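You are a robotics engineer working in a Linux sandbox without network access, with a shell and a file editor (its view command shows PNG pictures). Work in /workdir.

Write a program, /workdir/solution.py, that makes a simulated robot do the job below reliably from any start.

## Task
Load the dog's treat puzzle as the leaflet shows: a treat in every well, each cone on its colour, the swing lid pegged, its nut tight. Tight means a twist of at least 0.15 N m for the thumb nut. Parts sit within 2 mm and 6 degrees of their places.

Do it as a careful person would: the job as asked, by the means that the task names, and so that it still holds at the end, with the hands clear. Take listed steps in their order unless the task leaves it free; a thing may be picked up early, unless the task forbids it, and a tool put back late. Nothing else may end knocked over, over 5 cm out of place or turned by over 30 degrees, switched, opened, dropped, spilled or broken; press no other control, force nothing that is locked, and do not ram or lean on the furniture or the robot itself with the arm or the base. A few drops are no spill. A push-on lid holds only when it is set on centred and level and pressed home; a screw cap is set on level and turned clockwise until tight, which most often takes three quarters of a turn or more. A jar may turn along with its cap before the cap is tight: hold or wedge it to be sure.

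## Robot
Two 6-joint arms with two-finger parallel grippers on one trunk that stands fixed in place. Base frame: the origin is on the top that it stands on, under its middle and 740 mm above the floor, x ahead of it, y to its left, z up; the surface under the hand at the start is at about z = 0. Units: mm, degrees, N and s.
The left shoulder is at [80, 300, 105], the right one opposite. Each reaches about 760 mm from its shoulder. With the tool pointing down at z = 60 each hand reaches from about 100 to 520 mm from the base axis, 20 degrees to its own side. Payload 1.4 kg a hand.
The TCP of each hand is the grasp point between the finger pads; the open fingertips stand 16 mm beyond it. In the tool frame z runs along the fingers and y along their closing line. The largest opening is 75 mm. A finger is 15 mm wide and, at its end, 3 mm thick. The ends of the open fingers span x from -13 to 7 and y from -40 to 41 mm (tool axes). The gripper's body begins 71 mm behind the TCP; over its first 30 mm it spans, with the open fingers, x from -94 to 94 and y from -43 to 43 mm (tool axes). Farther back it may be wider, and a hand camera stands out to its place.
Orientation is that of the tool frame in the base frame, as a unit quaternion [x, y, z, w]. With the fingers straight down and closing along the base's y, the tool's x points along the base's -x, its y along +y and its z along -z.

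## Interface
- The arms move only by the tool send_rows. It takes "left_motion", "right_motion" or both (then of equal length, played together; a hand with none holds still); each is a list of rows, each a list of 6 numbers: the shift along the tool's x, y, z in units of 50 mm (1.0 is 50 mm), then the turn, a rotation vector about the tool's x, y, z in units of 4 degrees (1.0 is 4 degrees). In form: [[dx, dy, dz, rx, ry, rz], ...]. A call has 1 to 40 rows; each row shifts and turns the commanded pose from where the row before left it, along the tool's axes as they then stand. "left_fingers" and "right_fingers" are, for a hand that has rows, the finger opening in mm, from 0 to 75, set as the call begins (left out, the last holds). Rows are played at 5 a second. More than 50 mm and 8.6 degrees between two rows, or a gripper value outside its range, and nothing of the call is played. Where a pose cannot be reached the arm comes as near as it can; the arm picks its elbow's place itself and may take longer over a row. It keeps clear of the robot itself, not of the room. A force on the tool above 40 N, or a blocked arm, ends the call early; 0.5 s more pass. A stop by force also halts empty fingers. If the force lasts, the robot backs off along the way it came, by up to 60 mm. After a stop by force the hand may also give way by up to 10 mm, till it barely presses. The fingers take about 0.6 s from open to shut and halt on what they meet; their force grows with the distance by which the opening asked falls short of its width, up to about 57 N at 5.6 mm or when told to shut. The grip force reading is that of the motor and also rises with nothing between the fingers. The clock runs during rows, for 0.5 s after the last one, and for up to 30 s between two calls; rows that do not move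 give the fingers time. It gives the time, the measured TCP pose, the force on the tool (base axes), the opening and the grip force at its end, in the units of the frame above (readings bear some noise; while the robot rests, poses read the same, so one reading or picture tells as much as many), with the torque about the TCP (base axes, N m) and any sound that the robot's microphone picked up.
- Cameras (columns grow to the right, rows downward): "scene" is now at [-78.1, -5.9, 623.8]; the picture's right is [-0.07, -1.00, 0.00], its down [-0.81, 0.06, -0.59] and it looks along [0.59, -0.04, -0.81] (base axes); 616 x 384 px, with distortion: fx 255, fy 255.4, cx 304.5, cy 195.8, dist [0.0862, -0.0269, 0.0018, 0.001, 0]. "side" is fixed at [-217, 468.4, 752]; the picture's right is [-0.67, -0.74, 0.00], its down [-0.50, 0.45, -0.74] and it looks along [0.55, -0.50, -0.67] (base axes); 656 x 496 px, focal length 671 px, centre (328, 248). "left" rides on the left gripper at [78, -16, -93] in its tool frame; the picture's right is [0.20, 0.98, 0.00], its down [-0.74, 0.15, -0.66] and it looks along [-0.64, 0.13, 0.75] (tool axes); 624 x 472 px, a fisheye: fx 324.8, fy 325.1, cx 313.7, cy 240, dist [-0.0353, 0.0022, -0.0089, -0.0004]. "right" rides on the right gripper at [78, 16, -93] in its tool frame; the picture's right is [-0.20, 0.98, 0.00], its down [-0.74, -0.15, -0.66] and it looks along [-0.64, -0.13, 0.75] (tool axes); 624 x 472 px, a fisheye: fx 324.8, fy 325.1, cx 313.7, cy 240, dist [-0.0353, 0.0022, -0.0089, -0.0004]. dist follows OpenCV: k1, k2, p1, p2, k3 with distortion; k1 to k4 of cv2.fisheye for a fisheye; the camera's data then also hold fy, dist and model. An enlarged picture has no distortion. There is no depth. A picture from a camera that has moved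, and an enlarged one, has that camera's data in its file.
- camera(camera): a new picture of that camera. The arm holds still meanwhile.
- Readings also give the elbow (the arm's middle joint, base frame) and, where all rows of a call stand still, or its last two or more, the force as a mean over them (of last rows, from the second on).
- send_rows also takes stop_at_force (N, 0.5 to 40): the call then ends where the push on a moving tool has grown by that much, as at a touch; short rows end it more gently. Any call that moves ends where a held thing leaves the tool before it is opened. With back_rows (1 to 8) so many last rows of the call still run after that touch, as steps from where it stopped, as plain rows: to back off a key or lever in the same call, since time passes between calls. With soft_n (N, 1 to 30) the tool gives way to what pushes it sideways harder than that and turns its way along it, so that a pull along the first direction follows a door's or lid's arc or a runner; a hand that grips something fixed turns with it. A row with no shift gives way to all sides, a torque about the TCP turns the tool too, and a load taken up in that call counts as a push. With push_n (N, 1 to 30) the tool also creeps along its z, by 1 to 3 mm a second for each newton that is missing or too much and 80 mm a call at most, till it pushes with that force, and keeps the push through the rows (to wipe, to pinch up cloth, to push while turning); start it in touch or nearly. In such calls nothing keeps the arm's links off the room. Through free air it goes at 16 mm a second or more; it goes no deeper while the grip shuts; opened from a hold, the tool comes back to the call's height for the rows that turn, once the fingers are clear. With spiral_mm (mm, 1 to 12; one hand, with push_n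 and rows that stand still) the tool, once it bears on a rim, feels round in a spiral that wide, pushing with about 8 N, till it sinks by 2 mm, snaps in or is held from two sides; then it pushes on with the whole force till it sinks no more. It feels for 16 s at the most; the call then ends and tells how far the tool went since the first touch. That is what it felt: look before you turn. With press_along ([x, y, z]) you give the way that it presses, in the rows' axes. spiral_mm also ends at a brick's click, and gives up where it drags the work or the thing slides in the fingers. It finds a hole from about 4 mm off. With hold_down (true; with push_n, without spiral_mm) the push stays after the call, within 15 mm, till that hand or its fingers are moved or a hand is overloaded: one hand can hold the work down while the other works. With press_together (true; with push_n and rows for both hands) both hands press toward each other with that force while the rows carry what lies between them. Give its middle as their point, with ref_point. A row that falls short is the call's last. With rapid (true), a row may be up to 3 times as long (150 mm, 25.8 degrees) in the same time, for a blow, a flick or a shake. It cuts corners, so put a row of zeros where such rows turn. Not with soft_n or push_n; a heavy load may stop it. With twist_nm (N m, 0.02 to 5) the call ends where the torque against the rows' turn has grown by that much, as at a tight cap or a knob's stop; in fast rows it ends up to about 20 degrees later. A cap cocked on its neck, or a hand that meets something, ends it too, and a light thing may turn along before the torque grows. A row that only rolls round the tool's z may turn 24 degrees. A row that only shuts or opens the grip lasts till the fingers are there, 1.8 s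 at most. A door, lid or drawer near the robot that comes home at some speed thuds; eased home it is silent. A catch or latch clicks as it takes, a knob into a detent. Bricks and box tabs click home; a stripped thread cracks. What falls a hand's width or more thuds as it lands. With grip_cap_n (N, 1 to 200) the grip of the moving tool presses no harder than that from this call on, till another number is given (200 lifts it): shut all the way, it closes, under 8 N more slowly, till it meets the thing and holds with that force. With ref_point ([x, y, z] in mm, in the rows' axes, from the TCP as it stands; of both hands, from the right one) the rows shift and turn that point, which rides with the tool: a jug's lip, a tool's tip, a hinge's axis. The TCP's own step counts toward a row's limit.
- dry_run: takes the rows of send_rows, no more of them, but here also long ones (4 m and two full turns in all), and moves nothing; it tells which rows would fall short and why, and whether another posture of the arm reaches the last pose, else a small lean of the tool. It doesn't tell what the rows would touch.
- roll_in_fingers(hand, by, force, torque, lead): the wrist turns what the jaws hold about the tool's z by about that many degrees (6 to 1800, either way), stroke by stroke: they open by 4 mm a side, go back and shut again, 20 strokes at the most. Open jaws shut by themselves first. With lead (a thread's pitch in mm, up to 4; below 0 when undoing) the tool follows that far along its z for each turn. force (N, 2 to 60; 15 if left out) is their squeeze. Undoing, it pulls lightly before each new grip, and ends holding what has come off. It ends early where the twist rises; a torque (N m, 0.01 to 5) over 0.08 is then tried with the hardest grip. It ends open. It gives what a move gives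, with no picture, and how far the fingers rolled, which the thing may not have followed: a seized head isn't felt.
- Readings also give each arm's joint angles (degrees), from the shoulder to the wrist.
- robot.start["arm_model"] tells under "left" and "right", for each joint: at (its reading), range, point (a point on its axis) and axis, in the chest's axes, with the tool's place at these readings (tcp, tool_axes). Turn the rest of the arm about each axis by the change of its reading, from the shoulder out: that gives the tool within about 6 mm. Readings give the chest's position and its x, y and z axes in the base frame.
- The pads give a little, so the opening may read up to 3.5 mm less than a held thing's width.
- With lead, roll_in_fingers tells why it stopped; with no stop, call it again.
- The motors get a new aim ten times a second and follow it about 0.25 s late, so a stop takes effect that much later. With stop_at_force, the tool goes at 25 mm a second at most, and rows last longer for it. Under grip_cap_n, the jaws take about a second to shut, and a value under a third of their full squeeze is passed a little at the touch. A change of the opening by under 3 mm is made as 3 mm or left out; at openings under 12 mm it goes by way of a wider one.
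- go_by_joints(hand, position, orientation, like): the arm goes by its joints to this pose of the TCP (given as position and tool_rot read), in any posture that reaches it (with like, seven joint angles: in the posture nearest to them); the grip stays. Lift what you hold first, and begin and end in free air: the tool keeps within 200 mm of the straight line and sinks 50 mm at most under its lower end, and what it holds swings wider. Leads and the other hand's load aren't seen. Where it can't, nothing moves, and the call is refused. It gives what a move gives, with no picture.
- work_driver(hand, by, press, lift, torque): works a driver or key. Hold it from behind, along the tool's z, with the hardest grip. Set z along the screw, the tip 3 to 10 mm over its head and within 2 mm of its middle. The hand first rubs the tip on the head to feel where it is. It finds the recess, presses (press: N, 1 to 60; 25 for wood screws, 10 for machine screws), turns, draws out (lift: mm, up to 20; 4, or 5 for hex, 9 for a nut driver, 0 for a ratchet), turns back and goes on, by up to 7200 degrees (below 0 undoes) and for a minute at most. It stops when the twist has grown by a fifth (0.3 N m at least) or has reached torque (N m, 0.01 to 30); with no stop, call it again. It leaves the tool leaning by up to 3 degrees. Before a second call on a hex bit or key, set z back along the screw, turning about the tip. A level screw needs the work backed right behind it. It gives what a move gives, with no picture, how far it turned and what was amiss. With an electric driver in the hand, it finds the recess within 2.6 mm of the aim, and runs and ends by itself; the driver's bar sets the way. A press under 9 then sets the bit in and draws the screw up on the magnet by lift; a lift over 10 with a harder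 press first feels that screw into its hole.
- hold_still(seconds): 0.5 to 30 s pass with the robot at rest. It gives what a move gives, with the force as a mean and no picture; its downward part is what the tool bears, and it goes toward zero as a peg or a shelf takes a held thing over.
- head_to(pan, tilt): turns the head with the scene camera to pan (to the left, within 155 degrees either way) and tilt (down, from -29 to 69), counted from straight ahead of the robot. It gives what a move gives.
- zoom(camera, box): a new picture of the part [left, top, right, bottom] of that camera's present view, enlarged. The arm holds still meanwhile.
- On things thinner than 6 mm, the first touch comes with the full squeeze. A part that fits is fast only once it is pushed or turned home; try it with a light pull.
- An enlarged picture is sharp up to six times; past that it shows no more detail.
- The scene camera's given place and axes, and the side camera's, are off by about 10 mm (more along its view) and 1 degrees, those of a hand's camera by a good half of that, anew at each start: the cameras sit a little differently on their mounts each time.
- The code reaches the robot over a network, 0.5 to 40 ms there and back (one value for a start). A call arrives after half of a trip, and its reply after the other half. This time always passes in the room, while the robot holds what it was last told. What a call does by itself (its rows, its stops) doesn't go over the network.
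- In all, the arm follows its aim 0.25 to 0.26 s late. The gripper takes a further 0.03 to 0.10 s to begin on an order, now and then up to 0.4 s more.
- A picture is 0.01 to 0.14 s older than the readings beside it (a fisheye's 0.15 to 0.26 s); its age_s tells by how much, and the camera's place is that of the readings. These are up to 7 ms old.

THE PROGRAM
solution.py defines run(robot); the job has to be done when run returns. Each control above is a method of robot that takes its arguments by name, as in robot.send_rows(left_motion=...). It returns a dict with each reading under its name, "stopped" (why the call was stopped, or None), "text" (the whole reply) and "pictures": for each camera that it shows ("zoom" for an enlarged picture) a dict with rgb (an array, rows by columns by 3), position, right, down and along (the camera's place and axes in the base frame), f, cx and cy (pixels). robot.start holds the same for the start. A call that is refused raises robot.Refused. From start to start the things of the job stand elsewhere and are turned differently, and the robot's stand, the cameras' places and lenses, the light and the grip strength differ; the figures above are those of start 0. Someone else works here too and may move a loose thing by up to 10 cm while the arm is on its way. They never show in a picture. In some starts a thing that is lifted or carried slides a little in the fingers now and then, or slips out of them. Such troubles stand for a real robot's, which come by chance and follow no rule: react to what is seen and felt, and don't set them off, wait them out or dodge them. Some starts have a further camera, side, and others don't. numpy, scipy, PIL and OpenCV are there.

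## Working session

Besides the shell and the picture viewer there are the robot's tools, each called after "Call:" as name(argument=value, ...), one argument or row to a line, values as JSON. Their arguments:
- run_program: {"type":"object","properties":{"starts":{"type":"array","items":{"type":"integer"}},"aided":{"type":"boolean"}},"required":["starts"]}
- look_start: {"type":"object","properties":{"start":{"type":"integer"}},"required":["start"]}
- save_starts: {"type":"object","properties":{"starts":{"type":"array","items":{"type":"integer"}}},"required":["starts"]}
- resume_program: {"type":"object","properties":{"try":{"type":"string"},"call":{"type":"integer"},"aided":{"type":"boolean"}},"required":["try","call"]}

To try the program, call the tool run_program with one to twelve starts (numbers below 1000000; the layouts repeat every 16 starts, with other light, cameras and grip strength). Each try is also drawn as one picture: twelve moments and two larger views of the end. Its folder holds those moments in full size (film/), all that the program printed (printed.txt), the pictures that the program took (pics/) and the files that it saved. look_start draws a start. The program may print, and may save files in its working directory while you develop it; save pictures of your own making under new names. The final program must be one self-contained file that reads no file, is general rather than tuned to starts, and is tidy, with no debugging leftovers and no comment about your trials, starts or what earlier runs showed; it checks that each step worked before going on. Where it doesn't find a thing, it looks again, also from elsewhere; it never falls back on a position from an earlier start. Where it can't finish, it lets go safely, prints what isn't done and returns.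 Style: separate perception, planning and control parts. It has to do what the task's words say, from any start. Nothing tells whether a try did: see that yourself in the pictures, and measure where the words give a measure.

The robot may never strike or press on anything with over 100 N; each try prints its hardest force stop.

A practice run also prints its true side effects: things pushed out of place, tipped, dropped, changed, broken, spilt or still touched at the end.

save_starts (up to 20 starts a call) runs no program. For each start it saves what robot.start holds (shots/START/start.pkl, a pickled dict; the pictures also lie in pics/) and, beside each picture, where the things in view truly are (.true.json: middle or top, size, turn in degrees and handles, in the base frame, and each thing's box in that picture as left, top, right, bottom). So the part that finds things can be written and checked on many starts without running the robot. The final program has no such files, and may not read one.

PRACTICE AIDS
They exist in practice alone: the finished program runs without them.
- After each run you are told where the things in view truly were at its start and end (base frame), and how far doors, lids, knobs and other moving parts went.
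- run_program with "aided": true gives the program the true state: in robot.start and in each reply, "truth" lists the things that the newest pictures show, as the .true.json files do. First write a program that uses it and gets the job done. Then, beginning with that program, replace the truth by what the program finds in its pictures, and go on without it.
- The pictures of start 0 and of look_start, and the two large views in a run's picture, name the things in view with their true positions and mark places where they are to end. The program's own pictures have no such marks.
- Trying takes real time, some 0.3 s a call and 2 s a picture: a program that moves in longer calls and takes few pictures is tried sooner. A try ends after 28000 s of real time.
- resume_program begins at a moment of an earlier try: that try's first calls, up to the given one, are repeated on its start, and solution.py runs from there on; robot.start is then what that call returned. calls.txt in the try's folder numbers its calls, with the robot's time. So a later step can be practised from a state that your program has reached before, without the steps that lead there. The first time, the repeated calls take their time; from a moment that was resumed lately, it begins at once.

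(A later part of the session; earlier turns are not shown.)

Call:
run_program(
  starts=[16,17,18,19,20,21,22,23,24,25,26,28],
)

```text
start 16: the program ran to its end; ended at 1270 s after 762 calls; force stops 0; side effects: none; picture: runs/028_start16/film.png
truly, at the start (base frame, mm): puzzle board middle [373.0, -61.0, 33.0], turned 75.0 degrees; round dog treat middle [276.0, 318.0, 12.0], turned -85.0 degrees; round dog treat middle [176.0, 90.0, 8.0], turned 75.0 degrees; round dog treat middle [258.0, 191.0, 12.0], turned 173.0 degrees; round dog treat middle [347.0, 158.0, 12.0], turned -3.0 degrees; round dog treat middle [353.0, 327.0, 12.0], turned 6.0 degrees; red hiding cone middle [412.0, 329.0, 24.0], turned -85.0 degrees; yellow hiding cone middle [367.0, 262.0, 24.0], turned -87.0 degrees; green hiding cone middle [444.0, 267.0, 24.0], turned -180.0 degrees; swing lid middle [404.0, -368.0, 10.0], turned -96.0 degrees; spacer ring middle [343.0, -281.0, 9.0], turned -96.0 degrees; locking peg middle [297.0, -377.0, 25.0], turned -96.0 degrees; locking peg middle [290.0, -438.0, 25.0], turned -96.0 degrees; thumb nut middle [263.0, -272.0, 15.0], turned 110.0 degrees; treat puzzle parts tray middle [357.0, 244.0, 6.0], turned -85.0 degrees; treat puzzle parts tray middle [344.0, -362.0, 9.0], turned -96.0 degrees
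truly, at the end (base frame, mm): puzzle board middle [373.0, -61.0, 33.0], turned 75.0 degrees; round dog treat middle [430.0, 2.0, 17.0], turned 123.0 degrees; round dog treat middle [391.0, -144.0, 17.0], turned 26.0 degrees; round dog treat middle [350.0, -5.0, 17.0], turned 31.0 degrees; red hiding cone middle [391.0, -144.0, 45.0], turned 165.0 degrees; yellow hiding cone middle [411.0, -71.0, 45.0], turned 137.0 degrees; green hiding cone middle [430.0, 0.0, 45.0], turned -137.0 degrees; swing lid middle [338.0, -52.0, 38.0], turned 75.0 degrees; spacer ring middle [338.0, -52.0, 48.0], turned -50.0 degrees; locking peg middle [315.0, -138.0, 40.0], turned -49.0 degrees; locking peg middle [361.0, 34.0, 40.0], turned -121.0 degrees; thumb nut middle [338.0, -52.0, 63.0], turned 113.0 degrees; teal t-shirt middle [184.0, 546.0, 46.0], its own corners (two of the hem, then the upper outer ends) [[141.0, 448.0, 2.0], [160.0, 480.0, 1.0], [224.0, 450.0, 30.0], [209.0, 450.0, 4.0]], the middle of its top edge [205.0, 605.0, 79.0], 13% lying open; treat puzzle parts tray middle [344.0, -362.0, 9.0], turned -96.0 degrees; treat puzzle parts tray middle [357.0, 244.0, 6.0], turned -85.0 degrees
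The puzzle is loaded.

start 17: the program ran to its end; ended at 1936 s after 1197 calls; force stops 0; side effects: none; picture: runs/028_start17/film.png
truly, at the start (base frame, mm): puzzle board middle [381.0, 82.0, 33.0], turned -78.0 degrees; round dog treat middle [322.0, 294.0, 12.0], turned -38.0 degrees; round dog treat middle [151.0, 400.0, 8.0], turned 131.0 degrees; round dog treat middle [273.0, 345.0, 12.0], turned 125.0 degrees; round dog treat middle [279.0, 498.0, 12.0], turned 88.0 degrees; round dog treat middle [352.0, 487.0, 12.0], turned 90.0 degrees; red hiding cone middle [336.0, 366.0, 24.0], turned 128.0 degrees; yellow hiding cone middle [431.0, 393.0, 24.0], turned 112.0 degrees; green hiding cone middle [412.0, 305.0, 24.0], turned -90.0 degrees; swing lid middle [418.0, -207.0, 10.0], turned -90.0 degrees; spacer ring middle [348.0, -127.0, 9.0], turned -90.0 degrees; locking peg middle [313.0, -226.0, 25.0], turned -90.0 degrees; locking peg middle [313.0, -288.0, 25.0], turned -90.0 degrees; thumb nut middle [222.0, -210.0, 13.0], turned -130.0 degrees; treat puzzle parts tray middle [358.0, -207.0, 9.0], turned -90.0 degrees; treat puzzle parts tray middle [350.0, 385.0, 6.0], turned -90.0 degrees
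truly, at the end (base frame, mm): puzzle board middle [381.0, 82.0, 33.0], turned -78.0 degrees; round dog treat middle [342.0, 73.0, 17.0], turned -42.0 degrees; round dog treat middle [430.0, 43.0, 17.0], turned -101.0 degrees; round dog treat middle [325.0, 147.0, 17.0], turned 83.0 degrees; round dog treat middle [358.0, -1.0, 17.0], turned 34.0 degrees; round dog treat middle [406.0, 137.0, 17.0], turned -51.0 degrees; red hiding cone middle [336.0, 366.0, 24.0], turned 128.0 degrees; yellow hiding cone middle [431.0, 393.0, 24.0], turned 112.0 degrees; green hiding cone middle [412.0, 305.0, 24.0], turned -90.0 degrees; swing lid middle [416.0, 90.0, 38.0], turned -78.0 degrees; spacer ring middle [436.0, 100.0, 48.0], turned -80.0 degrees; locking peg middle [398.0, 178.0, 40.0], turned -70.0 degrees; locking peg middle [435.0, 2.0, 40.0], turned -23.0 degrees; thumb nut middle [222.0, -210.0, 13.0], turned -130.0 degrees; teal t-shirt middle [186.0, 700.0, 42.0], its own corners (two of the hem, then the upper outer ends) [[141.0, 598.0, 2.0], [160.0, 630.0, 2.0], [231.0, 600.0, 36.0], [209.0, 599.0, 3.0]], the middle of its top edge [209.0, 775.0, 60.0], 13% lying open; treat puzzle parts tray middle [350.0, 385.0, 6.0], turned -90.0 degrees
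Giving up: the spacer is not where it was seen.
Not done: spacer not in its place, thumb nut not in its place, red cone not in its place, yellow cone not in its place, green cone not in its place.

start 18: the program ran to its end; ended at 1247 s after 712 calls; force stops 0; side effects: none; picture: runs/028_start18/film.png
truly, at the start (base frame, mm): puzzle board middle [366.0, -10.0, 33.0], turned 101.0 degrees; round dog treat middle [441.0, 381.0, 12.0], turned -88.0 degrees; round dog treat middle [220.0, 348.0, 8.0], turned -95.0 degrees; round dog treat middle [254.0, 173.0, 12.0], turned -127.0 degrees; round dog treat middle [290.0, 239.0, 12.0], turned -58.0 degrees; round dog treat middle [433.0, 182.0, 12.0], turned 166.0 degrees; red hiding cone middle [346.0, 377.0, 24.0], turned -17.0 degrees; yellow hiding cone middle [402.0, 277.0, 24.0], turned 112.0 degrees; green hiding cone middle [365.0, 179.0, 24.0], turned -33.0 degrees; swing lid middle [408.0, -311.0, 10.0], turned -90.0 degrees; spacer ring middle [338.0, -230.0, 9.0], turned -90.0 degrees; locking peg middle [302.0, -330.0, 25.0], turned -90.0 degrees; locking peg middle [302.0, -392.0, 25.0], turned -90.0 degrees; thumb nut middle [153.0, -168.0, 11.0], turned -159.0 degrees; treat puzzle parts tray middle [351.0, 279.0, 6.0], turned -92.0 degrees; treat puzzle parts tray middle [348.0, -310.0, 9.0], turned -90.0 degrees
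truly, at the end (base frame, mm): puzzle board middle [366.0, -9.0, 33.0], turned 100.0 degrees; round dog treat middle [340.0, -63.0, 17.0], turned -130.0 degrees; round dog treat middle [418.0, -75.0, 17.0], turned -29.0 degrees; round dog treat middle [391.0, 72.0, 17.0], turned -95.0 degrees; round dog treat middle [320.0, 32.0, 17.0], turned -96.0 degrees; round dog treat middle [406.0, 1.0, 17.0], turned 37.0 degrees; red hiding cone middle [419.0, -75.0, 45.0], turned -109.0 degrees; yellow hiding cone middle [405.0, -1.0, 45.0], turned -28.0 degrees; green hiding cone middle [391.0, 71.0, 45.0], turned 45.0 degrees; swing lid middle [331.0, -15.0, 38.0], turned 100.0 degrees; spacer ring middle [331.0, -15.0, 48.0], turned -117.0 degrees; locking peg middle [347.0, -103.0, 40.0], turned -61.0 degrees; locking peg middle [314.0, 73.0, 40.0], turned -122.0 degrees; thumb nut middle [330.0, -15.0, 63.0], turned -180.0 degrees; teal t-shirt middle [184.0, 596.0, 46.0], its own corners (two of the hem, then the upper outer ends) [[141.0, 498.0, 2.0], [160.0, 530.0, 1.0], [224.0, 500.0, 30.0], [209.0, 500.0, 4.0]], the middle of its top edge [205.0, 655.0, 79.0], 13% lying open; treat puzzle parts tray middle [348.0, -310.0, 9.0], turned -90.0 degrees
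The puzzle is loaded.

start 19: the program ran to its end; ended at 2342 s after 1427 calls; force stops 0; side effects: puzzle knob on the floor; picture: runs/028_start19/film.png
truly, at the start (base frame, mm): puzzle board middle [370.0, 92.0, 33.0], turned -90.0 degrees; round dog treat middle [314.0, 455.0, 12.0], turned 101.0 degrees; round dog treat middle [175.0, 371.0, 8.0], turned 159.0 degrees; round dog treat middle [215.0, 431.0, 8.0], turned 146.0 degrees; round dog treat middle [318.0, 394.0, 12.0], turned 158.0 degrees; round dog treat middle [344.0, 327.0, 12.0], turned 167.0 degrees; red hiding cone middle [389.0, 493.0, 24.0], turned 4.0 degrees; yellow hiding cone middle [395.0, 423.0, 24.0], turned -128.0 degrees; green hiding cone middle [445.0, 290.0, 24.0], turned -13.0 degrees; swing lid middle [414.0, -181.0, 10.0], turned -89.0 degrees; spacer ring middle [343.0, -103.0, 9.0], turned -89.0 degrees; locking peg middle [310.0, -203.0, 25.0], turned -89.0 degrees; locking peg middle [311.0, -265.0, 25.0], turned -89.0 degrees; thumb nut middle [202.0, -60.0, 11.0], turned -51.0 degrees; treat puzzle parts tray middle [354.0, -182.0, 9.0], turned -89.0 degrees; teal t-shirt middle [184.0, 696.0, 46.0], its own corners (two of the hem, then the upper outer ends) [[141.0, 598.0, 2.0], [160.0, 630.0, 1.0], [224.0, 600.0, 30.0], [209.0, 600.0, 4.0]], the middle of its top edge [205.0, 755.0, 79.0], 13% lying open
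truly, at the end (base frame, mm): puzzle board middle [370.0, 92.0, 33.0], turned -90.0 degrees; round dog treat middle [330.0, 91.0, 17.0], turned 52.0 degrees; round dog treat middle [407.0, 43.0, 17.0], turned -56.0 degrees; round dog treat middle [406.0, 140.0, 17.0], turned 56.0 degrees; round dog treat middle [330.0, 17.0, 17.0], turned 145.0 degrees; round dog treat middle [329.0, 167.0, 17.0], turned 132.0 degrees; red hiding cone middle [389.0, 493.0, 24.0], turned 4.0 degrees; yellow hiding cone middle [395.0, 423.0, 24.0], turned -128.0 degrees; green hiding cone middle [445.0, 290.0, 24.0], turned -13.0 degrees; swing lid middle [406.0, 92.0, 38.0], turned -90.0 degrees; spacer ring middle [406.0, 93.0, 48.0], turned -74.0 degrees; locking peg middle [406.0, 2.0, 40.0], turned -55.0 degrees; locking peg middle [406.0, 182.0, 40.0], turned -6.0 degrees; thumb nut middle [-887.0, -264.0, -720.0], turned -169.0 degrees; teal t-shirt middle [183.0, 700.0, 42.0], its own corners (two of the hem, then the upper outer ends) [[141.0, 598.0, 2.0], [160.0, 630.0, 2.0], [226.0, 602.0, 35.0], [209.0, 600.0, 4.0]], the middle of its top edge [209.0, 773.0, 62.0], 14% lying open; treat puzzle parts tray middle [350.0, 385.0, 6.0], turned -90.0 degrees
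Giving up: no thumb nut is in sight and in reach.
Not done: thumb nut not in its place, red cone not in its place, yellow cone not in its place, green cone not in its place.

start 20: the program ran to its end; ended at 1028 s after 625 calls; force stops 0; side effects: none; picture: runs/028_start20/film.png
truly, at the start (base frame, mm): puzzle board middle [295.0, -14.0, 33.0], turned 70.0 degrees; round dog treat middle [356.0, 380.0, 12.0], turned -156.0 degrees; round dog treat middle [109.0, 181.0, 8.0], turned -32.0 degrees; round dog treat middle [214.0, 352.0, 8.0], turned -99.0 degrees; round dog treat middle [397.0, 179.0, 12.0], turned 108.0 degrees; round dog treat middle [358.0, 283.0, 12.0], turned -87.0 degrees; red hiding cone middle [449.0, 394.0, 25.0], turned 92.0 degrees; yellow hiding cone middle [428.0, 272.0, 24.0], turned 57.0 degrees; green hiding cone middle [293.0, 195.0, 24.0], turned 27.0 degrees; swing lid middle [399.0, -316.0, 10.0], turned -94.0 degrees; spacer ring middle [334.0, -232.0, 9.0], turned -94.0 degrees; locking peg middle [293.0, -330.0, 25.0], turned -94.0 degrees; locking peg middle [289.0, -392.0, 25.0], turned -94.0 degrees; thumb nut middle [194.0, -296.0, 11.0], turned -65.0 degrees; treat puzzle parts tray middle [350.0, 285.0, 6.0], turned -90.0 degrees; treat puzzle parts tray middle [339.0, -313.0, 9.0], turned -94.0 degrees
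truly, at the end (base frame, mm): puzzle board middle [295.0, -14.0, 33.0], turned 70.0 degrees; round dog treat middle [243.0, -46.0, 17.0], turned 158.0 degrees; round dog treat middle [277.0, 43.0, 17.0], turned -57.0 degrees; round dog treat middle [306.0, -98.0, 17.0], turned -41.0 degrees; round dog treat middle [358.0, 43.0, 17.0], turned -171.0 degrees; red hiding cone middle [306.0, -99.0, 45.0], turned 65.0 degrees; yellow hiding cone middle [332.0, -29.0, 45.0], turned 24.0 degrees; green hiding cone middle [358.0, 42.0, 45.0], turned -39.0 degrees; swing lid middle [261.0, -1.0, 38.0], turned -110.0 degrees; spacer ring middle [261.0, -2.0, 48.0], turned -98.0 degrees; locking peg middle [229.0, -85.0, 40.0], turned -37.0 degrees; locking peg middle [292.0, 83.0, 40.0], turned -120.0 degrees; thumb nut middle [261.0, -2.0, 63.0], turned -24.0 degrees; teal t-shirt middle [184.0, 596.0, 46.0], its own corners (two of the hem, then the upper outer ends) [[141.0, 498.0, 2.0], [160.0, 530.0, 1.0], [224.0, 500.0, 30.0], [209.0, 500.0, 4.0]], the middle of its top edge [205.0, 655.0, 79.0], 13% lying open; treat puzzle parts tray middle [339.0, -313.0, 9.0], turned -94.0 degrees; treat puzzle parts tray middle [350.0, 285.0, 6.0], turned -90.0 degrees
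The puzzle is loaded.

start 21: the program ran to its end; ended at 1318 s after 785 calls; force stops 0; side effects: none; picture: runs/028_start21/film.png
truly, at the start (base frame, mm): puzzle board middle [281.0, -54.0, 33.0], turned -175.0 degrees; round dog treat middle [417.0, 345.0, 12.0], turned 96.0 degrees; round dog treat middle [202.0, 86.0, 8.0], turned -40.0 degrees; round dog treat middle [107.0, 99.0, 8.0], turned -34.0 degrees; round dog treat middle [315.0, 133.0, 12.0], turned 162.0 degrees; round dog treat middle [348.0, 213.0, 12.0], turned 70.0 degrees; red hiding cone middle [363.0, 332.0, 24.0], turned -10.0 degrees; yellow hiding cone middle [441.0, 255.0, 24.0], turned 44.0 degrees; green hiding cone middle [392.0, 126.0, 24.0], turned -63.0 degrees; swing lid middle [402.0, -351.0, 10.0], turned -93.0 degrees; spacer ring middle [336.0, -268.0, 9.0], turned -93.0 degrees; locking peg middle [296.0, -366.0, 25.0], turned -93.0 degrees; locking peg middle [293.0, -428.0, 25.0], turned -93.0 degrees; thumb nut middle [279.0, -244.0, 15.0], turned 163.0 degrees; treat puzzle parts tray middle [350.0, 235.0, 6.0], turned -90.0 degrees; treat puzzle parts tray middle [342.0, -348.0, 9.0], turned -93.0 degrees
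truly, at the end (base frame, mm): puzzle board middle [281.0, -55.0, 33.0], turned -175.0 degrees; round dog treat middle [333.0, -88.0, 17.0], turned 69.0 degrees; round dog treat middle [203.0, -22.0, 17.0], turned -53.0 degrees; round dog treat middle [278.0, -14.0, 17.0], turned -34.0 degrees; round dog treat middle [238.0, -95.0, 17.0], turned -105.0 degrees; round dog treat middle [354.0, -7.0, 17.0], turned -29.0 degrees; red hiding cone middle [352.0, -9.0, 45.0], turned 151.0 degrees; yellow hiding cone middle [278.0, -15.0, 45.0], turned -25.0 degrees; green hiding cone middle [204.0, -22.0, 45.0], turned -134.0 degrees; swing lid middle [285.0, -90.0, 38.0], turned 5.0 degrees; spacer ring middle [285.0, -91.0, 48.0], turned -58.0 degrees; locking peg middle [195.0, -98.0, 40.0], turned -24.0 degrees; locking peg middle [374.0, -83.0, 40.0], turned 8.0 degrees; thumb nut middle [284.0, -91.0, 63.0], turned 89.0 degrees; teal t-shirt middle [184.0, 546.0, 46.0], its own corners (two of the hem, then the upper outer ends) [[141.0, 448.0, 2.0], [160.0, 480.0, 1.0], [224.0, 450.0, 30.0], [209.0, 450.0, 4.0]], the middle of its top edge [205.0, 605.0, 79.0], 13% lying open; treat puzzle parts tray middle [342.0, -348.0, 9.0], turned -93.0 degrees
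The puzzle is loaded.

start 22: the program ran to its end; ended at 1098 s after 777 calls; force stops 0; side effects: none; picture: runs/028_start22/film.png
truly, at the start (base frame, mm): puzzle board middle [338.0, -79.0, 33.0], turned 173.0 degrees; round dog treat middle [258.0, 350.0, 12.0], turned 137.0 degrees; round dog treat middle [267.0, 218.0, 12.0], turned -128.0 degrees; round dog treat middle [172.0, 82.0, 8.0], turned -90.0 degrees; round dog treat middle [299.0, 267.0, 12.0], turned -82.0 degrees; round dog treat middle [317.0, 187.0, 12.0], turned 78.0 degrees; red hiding cone middle [373.0, 349.0, 24.0], turned -23.0 degrees; yellow hiding cone middle [421.0, 223.0, 24.0], turned -162.0 degrees; green hiding cone middle [418.0, 138.0, 24.0], turned -146.0 degrees; swing lid middle [410.0, -355.0, 10.0], turned -90.0 degrees; spacer ring middle [340.0, -275.0, 9.0], turned -90.0 degrees; locking peg middle [305.0, -375.0, 25.0], turned -90.0 degrees; locking peg middle [305.0, -437.0, 25.0], turned -90.0 degrees; thumb nut middle [138.0, -240.0, 11.0], turned -57.0 degrees; treat puzzle parts tray middle [353.0, 240.0, 6.0], turned -88.0 degrees; treat puzzle parts tray middle [350.0, -355.0, 9.0], turned -90.0 degrees
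truly, at the end (base frame, mm): puzzle board middle [338.0, -79.0, 33.0], turned 173.0 degrees; round dog treat middle [418.0, -50.0, 17.0], turned 39.0 degrees; round dog treat middle [343.0, -40.0, 17.0], turned -53.0 degrees; round dog treat middle [269.0, -31.0, 17.0], turned -115.0 degrees; round dog treat middle [286.0, -109.0, 17.0], turned -15.0 degrees; round dog treat middle [380.0, -121.0, 17.0], turned 13.0 degrees; red hiding cone middle [373.0, 349.0, 24.0], turned -23.0 degrees; yellow hiding cone middle [421.0, 223.0, 24.0], turned -162.0 degrees; green hiding cone middle [418.0, 138.0, 24.0], turned -146.0 degrees; swing lid middle [333.0, -115.0, 38.0], turned -7.0 degrees; spacer ring middle [334.0, -116.0, 48.0], turned -21.0 degrees; locking peg middle [423.0, -126.0, 40.0], turned -20.0 degrees; locking peg middle [245.0, -103.0, 40.0], turned -9.0 degrees; thumb nut middle [138.0, -240.0, 11.0], turned -57.0 degrees; teal t-shirt middle [184.0, 547.0, 46.0], its own corners (two of the hem, then the upper outer ends) [[141.0, 448.0, 2.0], [160.0, 480.0, 1.0], [224.0, 450.0, 30.0], [209.0, 450.0, 4.0]], the middle of its top edge [206.0, 606.0, 78.0], 13% lying open; treat puzzle parts tray middle [350.0, -355.0, 9.0], turned -90.0 degrees
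Giving up: the left arm has no way to take the thumb nut.
Not done: thumb nut not in its place, red cone not in its place, yellow cone not in its place, green cone not in its place.

start 23: the program ran to its end; ended at 1013 s after 788 calls; force stops 0; side effects: none; picture: runs/028_start23/film.png
truly, at the start (base frame, mm): puzzle board middle [297.0, -55.0, 33.0], turned 7.0 degrees; round dog treat middle [275.0, 365.0, 12.0], turned -90.0 degrees; round dog treat middle [272.0, 142.0, 8.0], turned -140.0 degrees; round dog treat middle [224.0, 141.0, 8.0], turned -61.0 degrees; round dog treat middle [320.0, 179.0, 12.0], turned -55.0 degrees; round dog treat middle [453.0, 351.0, 12.0], turned -57.0 degrees; red hiding cone middle [334.0, 351.0, 24.0], turned 140.0 degrees; yellow hiding cone middle [432.0, 282.0, 24.0], turned 76.0 degrees; green hiding cone middle [446.0, 189.0, 24.0], turned -129.0 degrees; swing lid middle [410.0, -305.0, 10.0], turned -90.0 degrees; spacer ring middle [340.0, -225.0, 9.0], turned -90.0 degrees; locking peg middle [305.0, -325.0, 25.0], turned -90.0 degrees; locking peg middle [305.0, -387.0, 25.0], turned -90.0 degrees; thumb nut middle [142.0, -218.0, 11.0], turned -105.0 degrees; treat puzzle parts tray middle [350.0, 285.0, 6.0], turned -90.0 degrees; treat puzzle parts tray middle [350.0, -305.0, 9.0], turned -90.0 degrees
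truly, at the end (base frame, mm): puzzle board middle [297.0, -55.0, 33.0], turned 7.0 degrees; round dog treat middle [341.0, -11.0, 17.0], turned 155.0 degrees; round dog treat middle [226.0, -104.0, 17.0], turned -49.0 degrees; round dog treat middle [244.0, -24.0, 17.0], turned -46.0 degrees; round dog treat middle [301.0, -94.0, 17.0], turned -136.0 degrees; round dog treat middle [375.0, -86.0, 17.0], turned -58.0 degrees; red hiding cone middle [334.0, 351.0, 24.0], turned 140.0 degrees; yellow hiding cone middle [432.0, 282.0, 24.0], turned 76.0 degrees; green hiding cone middle [446.0, 189.0, 24.0], turned -129.0 degrees; swing lid middle [292.0, -19.0, 38.0], turned -173.0 degrees; spacer ring middle [292.0, -20.0, 48.0], turned -129.0 degrees; locking peg middle [383.0, -8.0, 40.0], turned -140.0 degrees; locking peg middle [204.0, -29.0, 40.0], turned -30.0 degrees; thumb nut middle [142.0, -218.0, 11.0], turned -105.0 degrees; teal t-shirt middle [184.0, 596.0, 46.0], its own corners (two of the hem, then the upper outer ends) [[141.0, 498.0, 2.0], [160.0, 530.0, 1.0], [224.0, 500.0, 30.0], [209.0, 500.0, 4.0]], the middle of its top edge [205.0, 655.0, 79.0], 13% lying open; treat puzzle parts tray middle [350.0, -305.0, 9.0], turned -90.0 degrees
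Giving up: the left arm has no way to take the thumb nut.
Not done: thumb nut not in its place, red cone not in its place, yellow cone not in its place, green cone not in its place.

start 24: the program ran to its end; ended at 925 s after 881 calls; force stops 0; side effects: none; picture: runs/028_start24/film.png
truly, at the start (base frame, mm): puzzle board middle [239.0, -91.0, 33.0], turned -162.0 degrees; round dog treat middle [291.0, 235.0, 12.0], turned 11.0 degrees; round dog treat middle [78.0, 159.0, 8.0], turned 65.0 degrees; round dog treat middle [9.0, 224.0, 8.0], turned -172.0 degrees; round dog treat middle [433.0, 192.0, 8.0], turned -158.0 degrees; round dog treat middle [288.0, 195.0, 12.0], turned -90.0 degrees; red hiding cone middle [385.0, 306.0, 24.0], turned 71.0 degrees; yellow hiding cone middle [355.0, 199.0, 24.0], turned -158.0 degrees; green hiding cone middle [246.0, 148.0, 24.0], turned 90.0 degrees; swing lid middle [360.0, -355.0, 10.0], turned -90.0 degrees; spacer ring middle [290.0, -275.0, 9.0], turned -90.0 degrees; locking peg middle [255.0, -375.0, 25.0], turned -90.0 degrees; locking peg middle [255.0, -437.0, 25.0], turned -90.0 degrees; thumb nut middle [200.0, -334.0, 15.0], turned 99.0 degrees; treat puzzle parts tray middle [300.0, 235.0, 6.0], turned -90.0 degrees; treat puzzle parts tray middle [300.0, -355.0, 9.0], turned -90.0 degrees
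truly, at the end (base frame, mm): puzzle board middle [239.0, -91.0, 33.0], turned -162.0 degrees; round dog treat middle [298.0, -31.0, 17.0], turned -92.0 degrees; round dog treat middle [154.0, -74.0, 17.0], turned 30.0 degrees; round dog treat middle [9.0, 224.0, 8.0], turned -172.0 degrees; round dog treat middle [203.0, -139.0, 17.0], turned -126.0 degrees; round dog treat middle [225.0, -53.0, 17.0], turned -146.0 degrees; red hiding cone middle [385.0, 306.0, 24.0], turned 71.0 degrees; yellow hiding cone middle [355.0, 199.0, 24.0], turned -159.0 degrees; green hiding cone middle [246.0, 148.0, 24.0], turned 90.0 degrees; swing lid middle [360.0, -355.0, 10.0], turned -90.0 degrees; spacer ring middle [290.0, -275.0, 9.0], turned -90.0 degrees; locking peg middle [255.0, -375.0, 25.0], turned -90.0 degrees; locking peg middle [255.0, -437.0, 25.0], turned -90.0 degrees; thumb nut middle [200.0, -334.0, 15.0], turned 99.0 degrees; teal t-shirt middle [134.0, 546.0, 46.0], its own corners (two of the hem, then the upper outer ends) [[91.0, 448.0, 2.0], [110.0, 480.0, 1.0], [174.0, 450.0, 30.0], [159.0, 450.0, 4.0]], the middle of its top edge [155.0, 605.0, 79.0], 13% lying open; treat puzzle parts tray middle [300.0, -355.0, 9.0], turned -90.0 degrees
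Giving up: the right arm has no way to take the treat.
Not done: treat not in its place, swing lid not in its place, peg not in its place, peg not in its place, spacer not in its place, thumb nut not in its place, red cone not in its place, yellow cone not in its place, green cone not in its place.

start 25: the program ran to its end; ended at 824 s after 730 calls; force stops 0; side effects: none; picture: runs/028_start25/film.png
truly, at the start (base frame, mm): puzzle board middle [264.0, -82.0, 33.0], turned -14.0 degrees; round dog treat middle [303.0, 215.0, 12.0], turned 20.0 degrees; round dog treat middle [119.0, 133.0, 8.0], turned -127.0 degrees; round dog treat middle [208.0, 89.0, 8.0], turned -50.0 degrees; round dog treat middle [306.0, 349.0, 12.0], turned 139.0 degrees; round dog treat middle [278.0, 121.0, 12.0], turned -148.0 degrees; red hiding cone middle [380.0, 306.0, 24.0], turned 62.0 degrees; yellow hiding cone middle [362.0, 235.0, 24.0], turned -90.0 degrees; green hiding cone middle [362.0, 144.0, 24.0], turned -124.0 degrees; swing lid middle [349.0, -359.0, 10.0], turned -93.0 degrees; spacer ring middle [284.0, -275.0, 9.0], turned -93.0 degrees; locking peg middle [243.0, -373.0, 25.0], turned -93.0 degrees; locking peg middle [240.0, -435.0, 25.0], turned -93.0 degrees; thumb nut middle [219.0, -268.0, 15.0], turned -145.0 degrees; treat puzzle parts tray middle [300.0, 235.0, 6.0], turned -90.0 degrees; treat puzzle parts tray middle [290.0, -356.0, 9.0], turned -93.0 degrees
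truly, at the end (base frame, mm): puzzle board middle [264.0, -82.0, 33.0], turned -14.0 degrees; round dog treat middle [181.0, -103.0, 17.0], turned 38.0 degrees; round dog treat middle [57.0, 173.0, 8.0], turned -134.0 degrees; round dog treat middle [226.0, -35.0, 17.0], turned -49.0 degrees; round dog treat middle [255.0, -121.0, 17.0], turned 48.0 degrees; round dog treat middle [319.0, -58.0, 17.0], turned -129.0 degrees; red hiding cone middle [380.0, 306.0, 24.0], turned 62.0 degrees; yellow hiding cone middle [362.0, 235.0, 24.0], turned -90.0 degrees; green hiding cone middle [362.0, 144.0, 24.0], turned -124.0 degrees; swing lid middle [349.0, -359.0, 10.0], turned -93.0 degrees; spacer ring middle [284.0, -275.0, 9.0], turned -93.0 degrees; locking peg middle [243.0, -373.0, 25.0], turned -93.0 degrees; locking peg middle [240.0, -435.0, 25.0], turned -93.0 degrees; thumb nut middle [219.0, -268.0, 15.0], turned -145.0 degrees; teal t-shirt middle [134.0, 546.0, 46.0], its own corners (two of the hem, then the upper outer ends) [[91.0, 448.0, 2.0], [110.0, 480.0, 1.0], [174.0, 450.0, 30.0], [159.0, 450.0, 4.0]], the middle of its top edge [155.0, 605.0, 79.0], 13% lying open; treat puzzle parts tray middle [290.0, -356.0, 9.0], turned -93.0 degrees
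Giving up: the treat is not where it was seen.
Not done: treat not in its place, swing lid not in its place, peg not in its place, peg not in its place, spacer not in its place, thumb nut not in its place, red cone not in its place, yellow cone not in its place, green cone not in its place.

start 26: the program ran to its end; ended at 1518 s after 862 calls; force stops 0; side effects: none; picture: runs/028_start26/film.png
truly, at the start (base frame, mm): puzzle board middle [354.0, 47.0, 33.0], turned -172.0 degrees; round dog treat middle [259.0, 490.0, 12.0], turned -156.0 degrees; round dog treat middle [182.0, 404.0, 8.0], turned -118.0 degrees; round dog treat middle [265.0, 394.0, 12.0], turned -117.0 degrees; round dog treat middle [306.0, 471.0, 12.0], turned 50.0 degrees; round dog treat middle [485.0, 416.0, 8.0], turned -56.0 degrees; red hiding cone middle [445.0, 483.0, 24.0], turned -173.0 degrees; yellow hiding cone middle [342.0, 290.0, 24.0], turned -19.0 degrees; green hiding cone middle [428.0, 277.0, 24.0], turned 64.0 degrees; swing lid middle [421.0, -210.0, 10.0], turned -95.0 degrees; spacer ring middle [359.0, -124.0, 9.0], turned -95.0 degrees; locking peg middle [315.0, -220.0, 25.0], turned -95.0 degrees; locking peg middle [310.0, -282.0, 25.0], turned -95.0 degrees; thumb nut middle [117.0, -120.0, 11.0], turned -165.0 degrees; treat puzzle parts tray middle [362.0, -205.0, 9.0], turned -95.0 degrees; teal t-shirt middle [184.0, 696.0, 46.0], its own corners (two of the hem, then the upper outer ends) [[141.0, 598.0, 2.0], [160.0, 630.0, 1.0], [224.0, 600.0, 30.0], [209.0, 600.0, 4.0]], the middle of its top edge [205.0, 755.0, 79.0], 13% lying open
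truly, at the end (base frame, mm): puzzle board middle [353.0, 46.0, 33.0], turned -172.0 degrees; round dog treat middle [422.0, 99.0, 17.0], turned 22.0 degrees; round dog treat middle [273.0, 75.0, 17.0], turned 133.0 degrees; round dog treat middle [310.0, 3.0, 17.0], turned -128.0 degrees; round dog treat middle [348.0, 87.0, 17.0], turned -52.0 degrees; round dog treat middle [405.0, 16.0, 17.0], turned -19.0 degrees; red hiding cone middle [423.0, 96.0, 45.0], turned 15.0 degrees; yellow hiding cone middle [348.0, 85.0, 45.0], turned -120.0 degrees; green hiding cone middle [274.0, 75.0, 45.0], turned 27.0 degrees; swing lid middle [358.0, 10.0, 38.0], turned -172.0 degrees; spacer ring middle [358.0, 10.0, 48.0], turned 22.0 degrees; locking peg middle [448.0, 23.0, 40.0], turned -100.0 degrees; locking peg middle [269.0, -2.0, 40.0], turned -3.0 degrees; thumb nut middle [358.0, 10.0, 63.0], turned -132.0 degrees; teal t-shirt middle [184.0, 696.0, 46.0], its own corners (two of the hem, then the upper outer ends) [[141.0, 598.0, 2.0], [160.0, 630.0, 1.0], [224.0, 600.0, 30.0], [209.0, 600.0, 4.0]], the middle of its top edge [205.0, 755.0, 79.0], 13% lying open; treat puzzle parts tray middle [350.0, 385.0, 6.0], turned -90.0 degrees
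The puzzle is loaded.

start 28: the program ran to its end; ended at 511 s after 358 calls; force stops 0; side effects: none; picture: runs/028_start28/film.png
truly, at the start (base frame, mm): puzzle board middle [357.0, 187.0, 33.0], turned 68.0 degrees; round dog treat middle [268.0, 593.0, 12.0], turned 22.0 degrees; round dog treat middle [94.0, 488.0, 8.0], turned 155.0 degrees; round dog treat middle [255.0, 383.0, 12.0], turned 45.0 degrees; round dog treat middle [330.0, 569.0, 12.0], turned 139.0 degrees; round dog treat middle [335.0, 485.0, 12.0], turned -167.0 degrees; red hiding cone middle [407.0, 568.0, 24.0], turned -89.0 degrees; yellow hiding cone middle [318.0, 400.0, 24.0], turned -19.0 degrees; green hiding cone middle [394.0, 394.0, 24.0], turned -99.0 degrees; swing lid middle [410.0, -105.0, 10.0], turned -90.0 degrees; spacer ring middle [340.0, -25.0, 9.0], turned -90.0 degrees; locking peg middle [305.0, -125.0, 25.0], turned -90.0 degrees; locking peg middle [305.0, -187.0, 25.0], turned -90.0 degrees; thumb nut middle [253.0, -73.0, 15.0], turned 13.0 degrees; treat puzzle parts tray middle [347.0, 486.0, 6.0], turned -89.0 degrees; treat puzzle parts tray middle [350.0, -105.0, 9.0], turned -90.0 degrees
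truly, at the end (base frame, mm): puzzle board middle [357.0, 187.0, 33.0], turned 68.0 degrees; round dog treat middle [341.0, 245.0, 17.0], turned -92.0 degrees; round dog treat middle [306.0, 155.0, 17.0], turned 51.0 degrees; round dog treat middle [389.0, 173.0, 17.0], turned 6.0 degrees; round dog treat middle [394.0, 173.0, 32.0], turned 82.0 degrees; round dog treat middle [335.0, 485.0, 12.0], turned -167.0 degrees; red hiding cone middle [407.0, 568.0, 24.0], turned -89.0 degrees; yellow hiding cone middle [290.0, 466.0, 24.0], turned 5.0 degrees; green hiding cone middle [394.0, 394.0, 24.0], turned -99.0 degrees; swing lid middle [410.0, -105.0, 10.0], turned -90.0 degrees; spacer ring middle [340.0, -25.0, 9.0], turned -90.0 degrees; locking peg middle [305.0, -125.0, 25.0], turned -90.0 degrees; locking peg middle [305.0, -187.0, 25.0], turned -90.0 degrees; thumb nut middle [253.0, -73.0, 15.0], turned 13.0 degrees; treat puzzle parts tray middle [347.0, 486.0, 6.0], turned -89.0 degrees; teal t-shirt middle [184.0, 796.0, 46.0], its own corners (two of the hem, then the upper outer ends) [[141.0, 698.0, 2.0], [160.0, 730.0, 1.0], [224.0, 700.0, 30.0], [209.0, 700.0, 4.0]], the middle of its top edge [205.0, 855.0, 79.0], 13% lying open
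Giving up: the board is not in sight.
Not done: treat not in its place, treat not in its place, treat not in its place, swing lid not in its place, peg not in its place, peg not in its place, spacer not in its place, thumb nut not in its place, red cone not in its place, yellow cone not in its place, green cone not in its place.
```

```bash
cd /workdir; cat > tmp/tr.sh <<'EOF'
#!/bin/sh
# tr.sh run from to [width]
awk -v a=$2 -v b=$3 '{n=substr($1,2)+0; if (n>=a && n<=b) print}' runs/$1/trace.txt | cut -c1-${4:-170}
EOF
chmod +x tmp/tr.sh; for s in 16 17 18 19 20 21 22 23 24 25 26 28; do echo "== $s"; grep -E "SETBACK|SOUND|Traceback" runs/028_start$s/trace.txt | cut -c1-110 | awk '{k=$0; sub(/^\[[^]]*\] /,"",k); if (k==p) c++; else {if (c) print "   (x" c+1 ")"; c=0; print}; p=k} END {if (c) print "   (x" c+1 ")"}' | head -16; done
```

```text
== 16
[133 220s] SETBACK the treat is not where it was seen
== 17
[299 497s] SETBACK the right arm was stopped: stopped in row 4 (right hand): the held thing left the tool; the
[326 529s] SETBACK the right arm was stopped: stopped in row 6 (right hand): the held thing left the tool; the
[392 652s] SETBACK the swing lid does not go into its place
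   (x3)
[707 1226s] SETBACK the spacer does not go into its place
   (x3)
[924 1596s] SETBACK the spacer does not sit in its place
[971 1656s] SETBACK the spacer is not where it was seen
   (x6)
== 18
== 19
[331 560s] SETBACK the swing lid does not go into its place
   (x6)
[811 1424s] SETBACK the fingers met something beside the spacer
[881 1548s] SETBACK the spacer does not go into its place
   (x3)
[1092 1906s] SETBACK the fingers met something beside the thumb nut
[1164 2017s] SETBACK the thumb nut does not sit in its place
[1166 2020s] SOUND ['heard: thud, thud']
[1212 2082s] SETBACK the thumb nut is not where it was seen
   (x3)
[1343 2245s] SETBACK no thumb nut is in sight and in reach
   (x3)
== 20
== 21
[734 1230s] SETBACK the red cone does not go into its place
== 22
[469 713s] SETBACK the thumb nut is not where it was seen
   (x2)
[537 797s] SETBACK the fingers met something beside the thumb nut
   (x2)
[611 900s] SETBACK the thumb nut is not where it was seen
[666 979s] SETBACK the fingers met something beside the thumb nut
[724 1045s] SETBACK the left arm has no way to take the thumb nut
   (x2)
== 23
[493 750s] SETBACK the left arm has no way to take the thumb nut
   (x5)
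[681 908s] SETBACK the thumb nut is not where it was seen
[736 961s] SETBACK the left arm has no way to take the thumb nut
   (x2)
== 24
[242 352s] SETBACK the right arm has no way to take the treat
   (x12)
== 25
[69 136s] SETBACK the treat is not where it was seen
[202 284s] SETBACK the right arm has no way to take the treat
   (x5)
[492 547s] SETBACK the treat is not where it was seen
   (x2)
[597 654s] SETBACK the right arm has no way to take the treat
[641 710s] SETBACK the treat is not where it was seen
   (x3)
== 26
[367 580s] SETBACK the peg does not go into its place
[405 635s] SETBACK the peg missed the hole in the lid
[434 705s] SETBACK the peg does not go into its place
== 28
[144 241s] SETBACK the treat does not sit in its place
   (x2)
[313 469s] SETBACK the left arm was stopped: out of reach
[322 476s] SETBACK the board is not in sight
   (x7)
```

```bash
cd /workdir && grep -E "calibrate|get_bearings" runs/028_start17/trace.txt | cut -c1-260; tmp/tr.sh 028_start17 280 470 200
```

```text
[26 56s] calibrate misfit 0.60 board [377.4  76.1  32. ] -78.3 dq [-0.1  0.5 -0.9  1.2 -2.2 -0.2] slip [ 5.1  2.5 -0.9 -0.1  0.1  0.7] stand [ 0.   0.  -9.   0.2 -0.9  0. ]
[51 122s] calibrate misfit 0.58 board [395.3  85.8  32. ] -77.9 dq [ 0.   1.3 -1.2 -2.5  0.1  3.4] slip [  3.2   0.5 -10.6  -0.2  -0.2  -0.2] stand [ 0.   0.  -3.   0.1 -0.9  0. ]
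[55 129s] get_bearings board [386.4  81. ] -78.1 trays [[360.0, -207.5], [355.0, 385.0]] leaflet [520.   42.5] err [ 0.3  2.1 16.8 -0.8 -0.1 -0.2]
[283 466s] locate_board q=0.92/614/1 [ 0.2  1.6  1.  -0.1 -0.   0.2]
[284 466s] locate_placed treat q=0.74/49/1 [ 1.1  2.8 -0.  -0.  -0.  -0. ]
[284 466s] inspect True
[284 466s] plan_move ==== right swing lid from [ 421.1 -209.     4. ] to [110.  30.   0.] cost 3.9
[289 482s] locate_resting swing lid q=0.88/252/2 [ 1.1  0.8 -0.9  0.   0.  -0.2] at [ 422.2 -208.2    3.1] lean 0
[293 488s] settle [-0.9  0.2 -1.9 -0.1  0.2  0.1] trim [ 0.1  0.2 -0.3  0.3 -0.1  0.1]
[294 488s] locate_resting swing lid q=0.88/245/2 [ 0.8 -0.1  0.1 -0.   0.1 -0.2] at [ 423.  -208.3    3.1] lean 0
[296 491s] lower left -1.1 [0.9 0.1]
[297 493s] grip width 44.9 hold [-0.1 -0.  17.4] tilt 0 q [ 21.  31.  89.  63.  90. -73.]
[299 497s] send_rows | right joints allow a turn about the tool's z of: [200.0, -40.0] stopped in row 4 (right hand): the held thing left the tool; the commanded pose is now the measured one
[299 497s] SETBACK the right arm was stopped: stopped in row 4 (right hand): the held thing left the tool; the commanded pose is now the measured one
[302 503s] locate_board q=0.91/749/1 [ 1.4  1.   0.  -0.   0.  -0.1]
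[309 503s] survey swing lid(421,-206|0.0) thumb nut(123,608|3.3) peg(317,-290|0.7) spacer(352,-127|0.0) red cone(424,-562|4.2) peg(318,-228|1.0) thumb nut(224,-209|0.5|L89) red cone(342,364|0.0) yello
[309 503s] plan_move ==== right swing lid from [ 420.6 -205.9    4. ] to [110.  30.   0.] cost 3.9
[312 512s] locate_resting swing lid q=0.91/251/1 [ 0.9 -0.9 -1.1 -0.  -0.   0.5] at [ 421.5 -206.9    2.9] lean 0
[316 518s] settle [ 0.1 -0.5 -1.2 -0.2 -0.2 -0.2] trim [ 0.  -0.   0.3 -0.4  0.2  0.2]
[317 518s] locate_resting swing lid q=0.88/244/2 [ 0.9 -0.4  0.3  0.   0.1 -0.3] at [ 422.4 -207.3    3.2] lean 0
[319 520s] lower left -0.4 [ 0.2 -0.7]
[320 523s] grip width 44.5 hold [ 0.8 -0.  18.1] tilt 0 q [ 21.  31.  89.  64.  90. -73.]
[323 526s] locate_held swing lid q=0.84/178/7 [-0.2  0.4  3.1 -0.9 -0.7 -0. ]
[326 529s] send_rows | right joints allow a turn about the tool's z of: [180.0, -60.0] stopped in row 6 (right hand): the held thing left the tool; the commanded pose is now the measured one
[326 529s] SETBACK the right arm was stopped: stopped in row 6 (right hand): the held thing left the tool; the commanded pose is now the measured one
[329 536s] locate_board q=0.81/666/4 [  6.3   3.4   0.1   0.    0.  179.9]
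[336 536s] survey swing lid(371,-105|0.0) thumb nut(123,608|3.5) peg(318,-228|1.2) peg(317,-290|0.8) thumb nut(224,-209|0.5|L89) red cone(433,-568|3.7) red cone(342,364|0.0) yellow cone(437,390|0.0) g
[336 536s] plan_move ==== left swing lid from [ 370.7 -105.3    4. ] to (0.0, 36.0) cost 3.6
[339 546s] locate_resting swing lid q=0.89/212/2 [-12.6  -2.   18.8   9.4   0.8   6.5] at [ 358.  -107.3   22.8] lean 9
[343 552s] settle [-0.2  0.8 -0.2  0.1 -0.2  0.1] trim [-0.5 -1.4  1.5 -1.5  0.4  0. ]
[344 552s] locate_resting swing lid q=0.90/224/2 [ 0.4  1.2  0.2  0.  -0.   0.1] at [ 358.4 -106.1   23. ] lean 9
[347 555s] lower left -4.7 [ 0.8 -0.4]
[348 558s] grip width 44.9 hold [ 2.7  0.  15.1] tilt 15 q [ 54.  56.  40.  72.  81. -34.]
[354 563s] locate_held swing lid q=0.84/203/7 [-0.5  0.  -0.9  0.1 -0.2 -0. ]
[355 563s] locate_board q=0.93/358/1 [ 1.8 -0.2  1.1 -0.2 -0.1 -0.1]
[362 578s] settle [ 0.8 -0.6  0.9 -0.4 -0.2  0.1] trim [-0.6 -1.3  0.3 -1.5 -0.6  0.1]
[363 578s] locate_held swing lid q=0.86/209/7 [-0.1 -0.  -0.2  0.1 -0.1 -0.1]
[364 578s] locate_board q=0.92/364/1 [-0.1 -0.6  0.8 -0.1 -0.1 -0.1]
[366 585s] settle [-0.1 -0.2  1.2  0.   0.2  0.2] trim [-0.5 -1.3  0.3 -1.2 -0.5  0.3]
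[367 585s] locate_held swing lid q=0.86/209/7 [ 0.1 -0.1  0.1  0.1  0.1  0. ]
[368 585s] locate_board q=0.91/361/1 [ 0.1  0.2  0.7 -0.1 -0.1  0. ]
[370 592s] settle [ 0.1 -0.6 -0.8  0.   0.1  0.1] trim [-0.6 -1.4  0.2 -1.1 -0.5  0.1]
[371 592s] locate_held swing lid q=0.85/208/7 [ 0.1  0.   0.   0.1  0.1 -0. ]
[372 592s] locate_board q=0.92/363/1 [ 0.1  0.5  0.7 -0.2 -0.1  0. ]
[374 599s] settle [-0.2  0.   1.2  0.1 -0.2  0. ] trim [-0.5 -1.3  0.3 -1.3 -0.6  0.2]
[375 599s] locate_held swing lid q=0.86/209/7 [-0.  -0.2 -0.   0.1 -0.  -0. ]
[376 599s] locate_board q=0.93/367/1 [ 0.1 -0.2  0.7 -0.1 -0.1 -0. ]
[377 602s] settle [ 0.1 -0.4  0.6  0.1 -0.2  0.2] trim [-0.4 -1.4  0.3 -1.5 -0.3  0.5]
[378 602s] locate_held swing lid q=0.86/211/7 [ 0.2  0.2  0.   0.   0.1 -0.1]
[379 602s] locate_board q=0.92/364/1 [ 0.  -0.   0.8 -0.2 -0.1  0. ]
[380 606s] settle [ 0.1  0.2 -1.3 -0.   0.1 -0.1] trim [-0.5 -1.3  0.4 -1.5 -0.5  0.3]
[381 606s] locate_held swing lid q=0.84/205/7 [-0.2 -0.  -0.1 -0.  -0.1  0. ]
[382 606s] locate_board q=0.92/361/1 [-0.6 -0.8  0.8 -0.2 -0.1 -0.1]
[384 613s] settle [ 0.2 -0.4 -0.4 -0.1  0.2 -0. ] trim [-0.5 -1.3  0.3 -1.3 -0.5  0.3]
[385 613s] locate_held swing lid q=0.85/207/7 [ 0.   0.1  0.   0.   0.  -0.1]
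[386 613s] locate_board q=0.91/361/1 [ 0.1  0.3  0.9 -0.1 -0.1  0. ]
[388 616s] lower left 34.3 [-1.   0.2]
[389 633s] send_rows | left joints allow a turn about the tool's z of: [60.0, -170.0] the left tool went since the first touch: [0.1, 0.6, 0.2]
[390 634s] lower left 32.7 [0.1 1.5]
[391 651s] send_rows | left joints allow a turn about the tool's z of: [70.0, -170.0] the left tool went since the first touch: [-0.3, 0.2, 0.0]
[392 652s] lower left 32.9 [-0.1 -0.2]
[392 652s] SETBACK the swing lid does not go into its place
[398 658s] locate_held swing lid q=0.86/207/7 [ 0.1 -0.1 -0.   0.1 -0.6  0. ]
[399 658s] locate_board q=0.92/359/1 [-0.1  0.1  0.7 -0.2 -0.1  0. ]
[404 668s] settle [ 0.3 -0.1 -1.  -0.1  0.   0.2] trim [-0.4 -1.  -0.1 -1.2 -0.4  0.5]
[405 668s] locate_held swing lid q=0.88/212/7 [-0.1 -0.3 -0.1  0.1 -0.1  0.1]
[406 668s] locate_board q=0.92/363/1 [ 0.  -0.   0.8 -0.1 -0.1 -0. ]
[407 672s] settle [ 0.3  0.1 -1.1  0.1  0.1  0.2] trim [-0.4 -0.8 -0.1 -1.3 -0.3  0.7]
[408 672s] locate_held swing lid q=0.86/206/7 [ 0.1  0.2 -0.   0.   0.  -0.1]
[409 672s] locate_board q=0.92/362/1 [ 0.1 -0.2  0.7 -0.1 -0.1 -0. ]
[410 676s] settle [-0.4  0.4  0.6 -0.1 -0.1 -0.1] trim [-0.5 -1.   0.1 -1.4 -0.4  0.5]
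[411 676s] locate_held swing lid q=0.85/205/7 [ 0.1  0.1  0.  -0.   0.  -0.1]
[412 676s] locate_board q=0.92/362/1 [ 0.  -0.4  0.8 -0.1 -0.1 -0. ]
[416 689s] settle [ 0.7 -1.4  1.  -0.1 -0.2  0.1] trim [-0.4 -1.  -0.2 -1.2 -0.4  0.6]
[417 689s] locate_held swing lid q=0.88/210/7 [ 0.   0.  -0.1  0.  -0.   0. ]
[418 689s] locate_board q=0.92/366/1 [-0.1  0.9  0.7 -0.2 -0.1  0.1]
[422 703s] settle [-0.1 -0.8 -0.2 -0.2  0.1 -0.2] trim [-0.4 -1.  -0.  -1.3 -0.5  0.5]
[423 703s] locate_held swing lid q=0.85/203/7 [-0.1 -0.3 -0.1  0.1 -0.1  0.1]
[424 703s] locate_board q=0.91/362/1 [ 0.3 -0.2  0.7 -0.1 -0.1 -0. ]
[426 710s] settle [ 0.2 -0.3 -0.8  0.1  0.3  0.3] trim [-0.2 -1.  -0.1 -1.3 -0.2  0.8]
[427 710s] locate_held swing lid q=0.85/203/7 [ 0.3  0.3  0.1  0.   0.2 -0.1]
[428 710s] locate_board q=0.92/364/1 [-0.2 -0.3  0.9 -0.2 -0.1  0. ]
[431 720s] settle [ 0.4 -0.1 -0.1  0.2 -0.  -0.1] trim [-0.3 -1.  -0.1 -1.3 -0.1  0.7]
[432 720s] locate_held swing lid q=0.84/202/7 [ 0.1 -0.1  0.   0.   0.  -0. ]
[433 720s] locate_board q=0.92/360/1 [ 0.2  0.5  0.8 -0.1 -0.1  0. ]
[435 723s] lower left 34.4 [-0.3  0.4]
[436 739s] send_rows | left joints allow a turn about the tool's z of: [70.0, -170.0] the left tool went since the first touch: [0.0, 0.0, 0.3]
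[437 741s] lower left 32.9 [-0.1  1.5]
[438 758s] send_rows | left joints allow a turn about the tool's z of: [70.0, -170.0] the left tool went since the first touch: [0.3, 0.3, 0.0]
[439 759s] lower left 33.2 [ 0.1 -0.1]
[439 759s] SETBACK the swing lid does not go into its place
[445 764s] locate_held swing lid q=0.85/205/7 [-0.1 -0.2  0.   0.1 -0.9  0. ]
[446 764s] locate_board q=0.92/362/1 [-0.8 -1.   1.1 -0.2 -0.1 -0.2]
[452 777s] settle [-0.6 -0.1  0.4  0.1 -0.   0.3] trim [-0.6 -0.8  0.1 -1.5  0.3  0.7]
[453 777s] locate_held swing lid q=0.85/202/7 [ 0.1 -0.1  0.  -0.   0.   0.1]
[454 777s] locate_board q=0.92/359/1 [ 0.8  0.8  0.9 -0.1 -0.1  0.1]
[456 784s] settle [ 0.2 -0.2 -0.5 -0.   0.3  0.1] trim [-0.6 -0.6 -0.2 -1.3  0.2  0.6]
[457 784s] locate_held swing lid q=0.86/203/7 [-0.  0.  0. -0. -0.  0.]
[458 784s] locate_board q=0.92/359/1 [ 0.2  0.5  0.7 -0.1 -0.1  0.1]
[459 788s] settle [ 0.1  0.5 -0.4 -0.   0.1  0. ] trim [-0.7 -0.6 -0.2 -1.3  0.2  0.5]
[460 788s] locate_held swing lid q=0.83/200/7 [ 0.   0.1 -0.  -0.   0.  -0. ]
[461 788s] locate_board q=0.91/359/1 [-0.5 -0.7  0.8 -0.1 -0.1 -0.1]
[462 792s] settle [-0.1  0.3 -0.6 -0.1 -0.1  0.1] trim [-0.8 -0.7  0.1 -1.5  0.2  0.6]
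[463 792s] locate_held swing lid q=0.86/205/7 [-0.3  0.  -0.2 -0.  -0.2  0. ]
[464 792s] locate_board q=0.91/358/1 [ 0.3  0.6  0.8 -0.1 -0.1  0.1]
[467 802s] settle [-0.   0.  -0.3 -0.   0.2 -0.1] trim [-0.7 -0.7 -0.  -1.3  0.2  0.7]
[468 802s] locate_held swing lid q=0.85/203/7 [ 0.1 -0.1  0.1  0.   0.1  0.1]
[469 802s] locate_board q=0.91/361/1 [-0.2 -0.5  0.9 -0.1 -0.1 -0.1]
[470 806s] settle [ 0.4  0.3 -0.5  0.1  0.  -0.1] trim [-0.7 -0.6 -0.1 -1.3  0.2  0.5]
```

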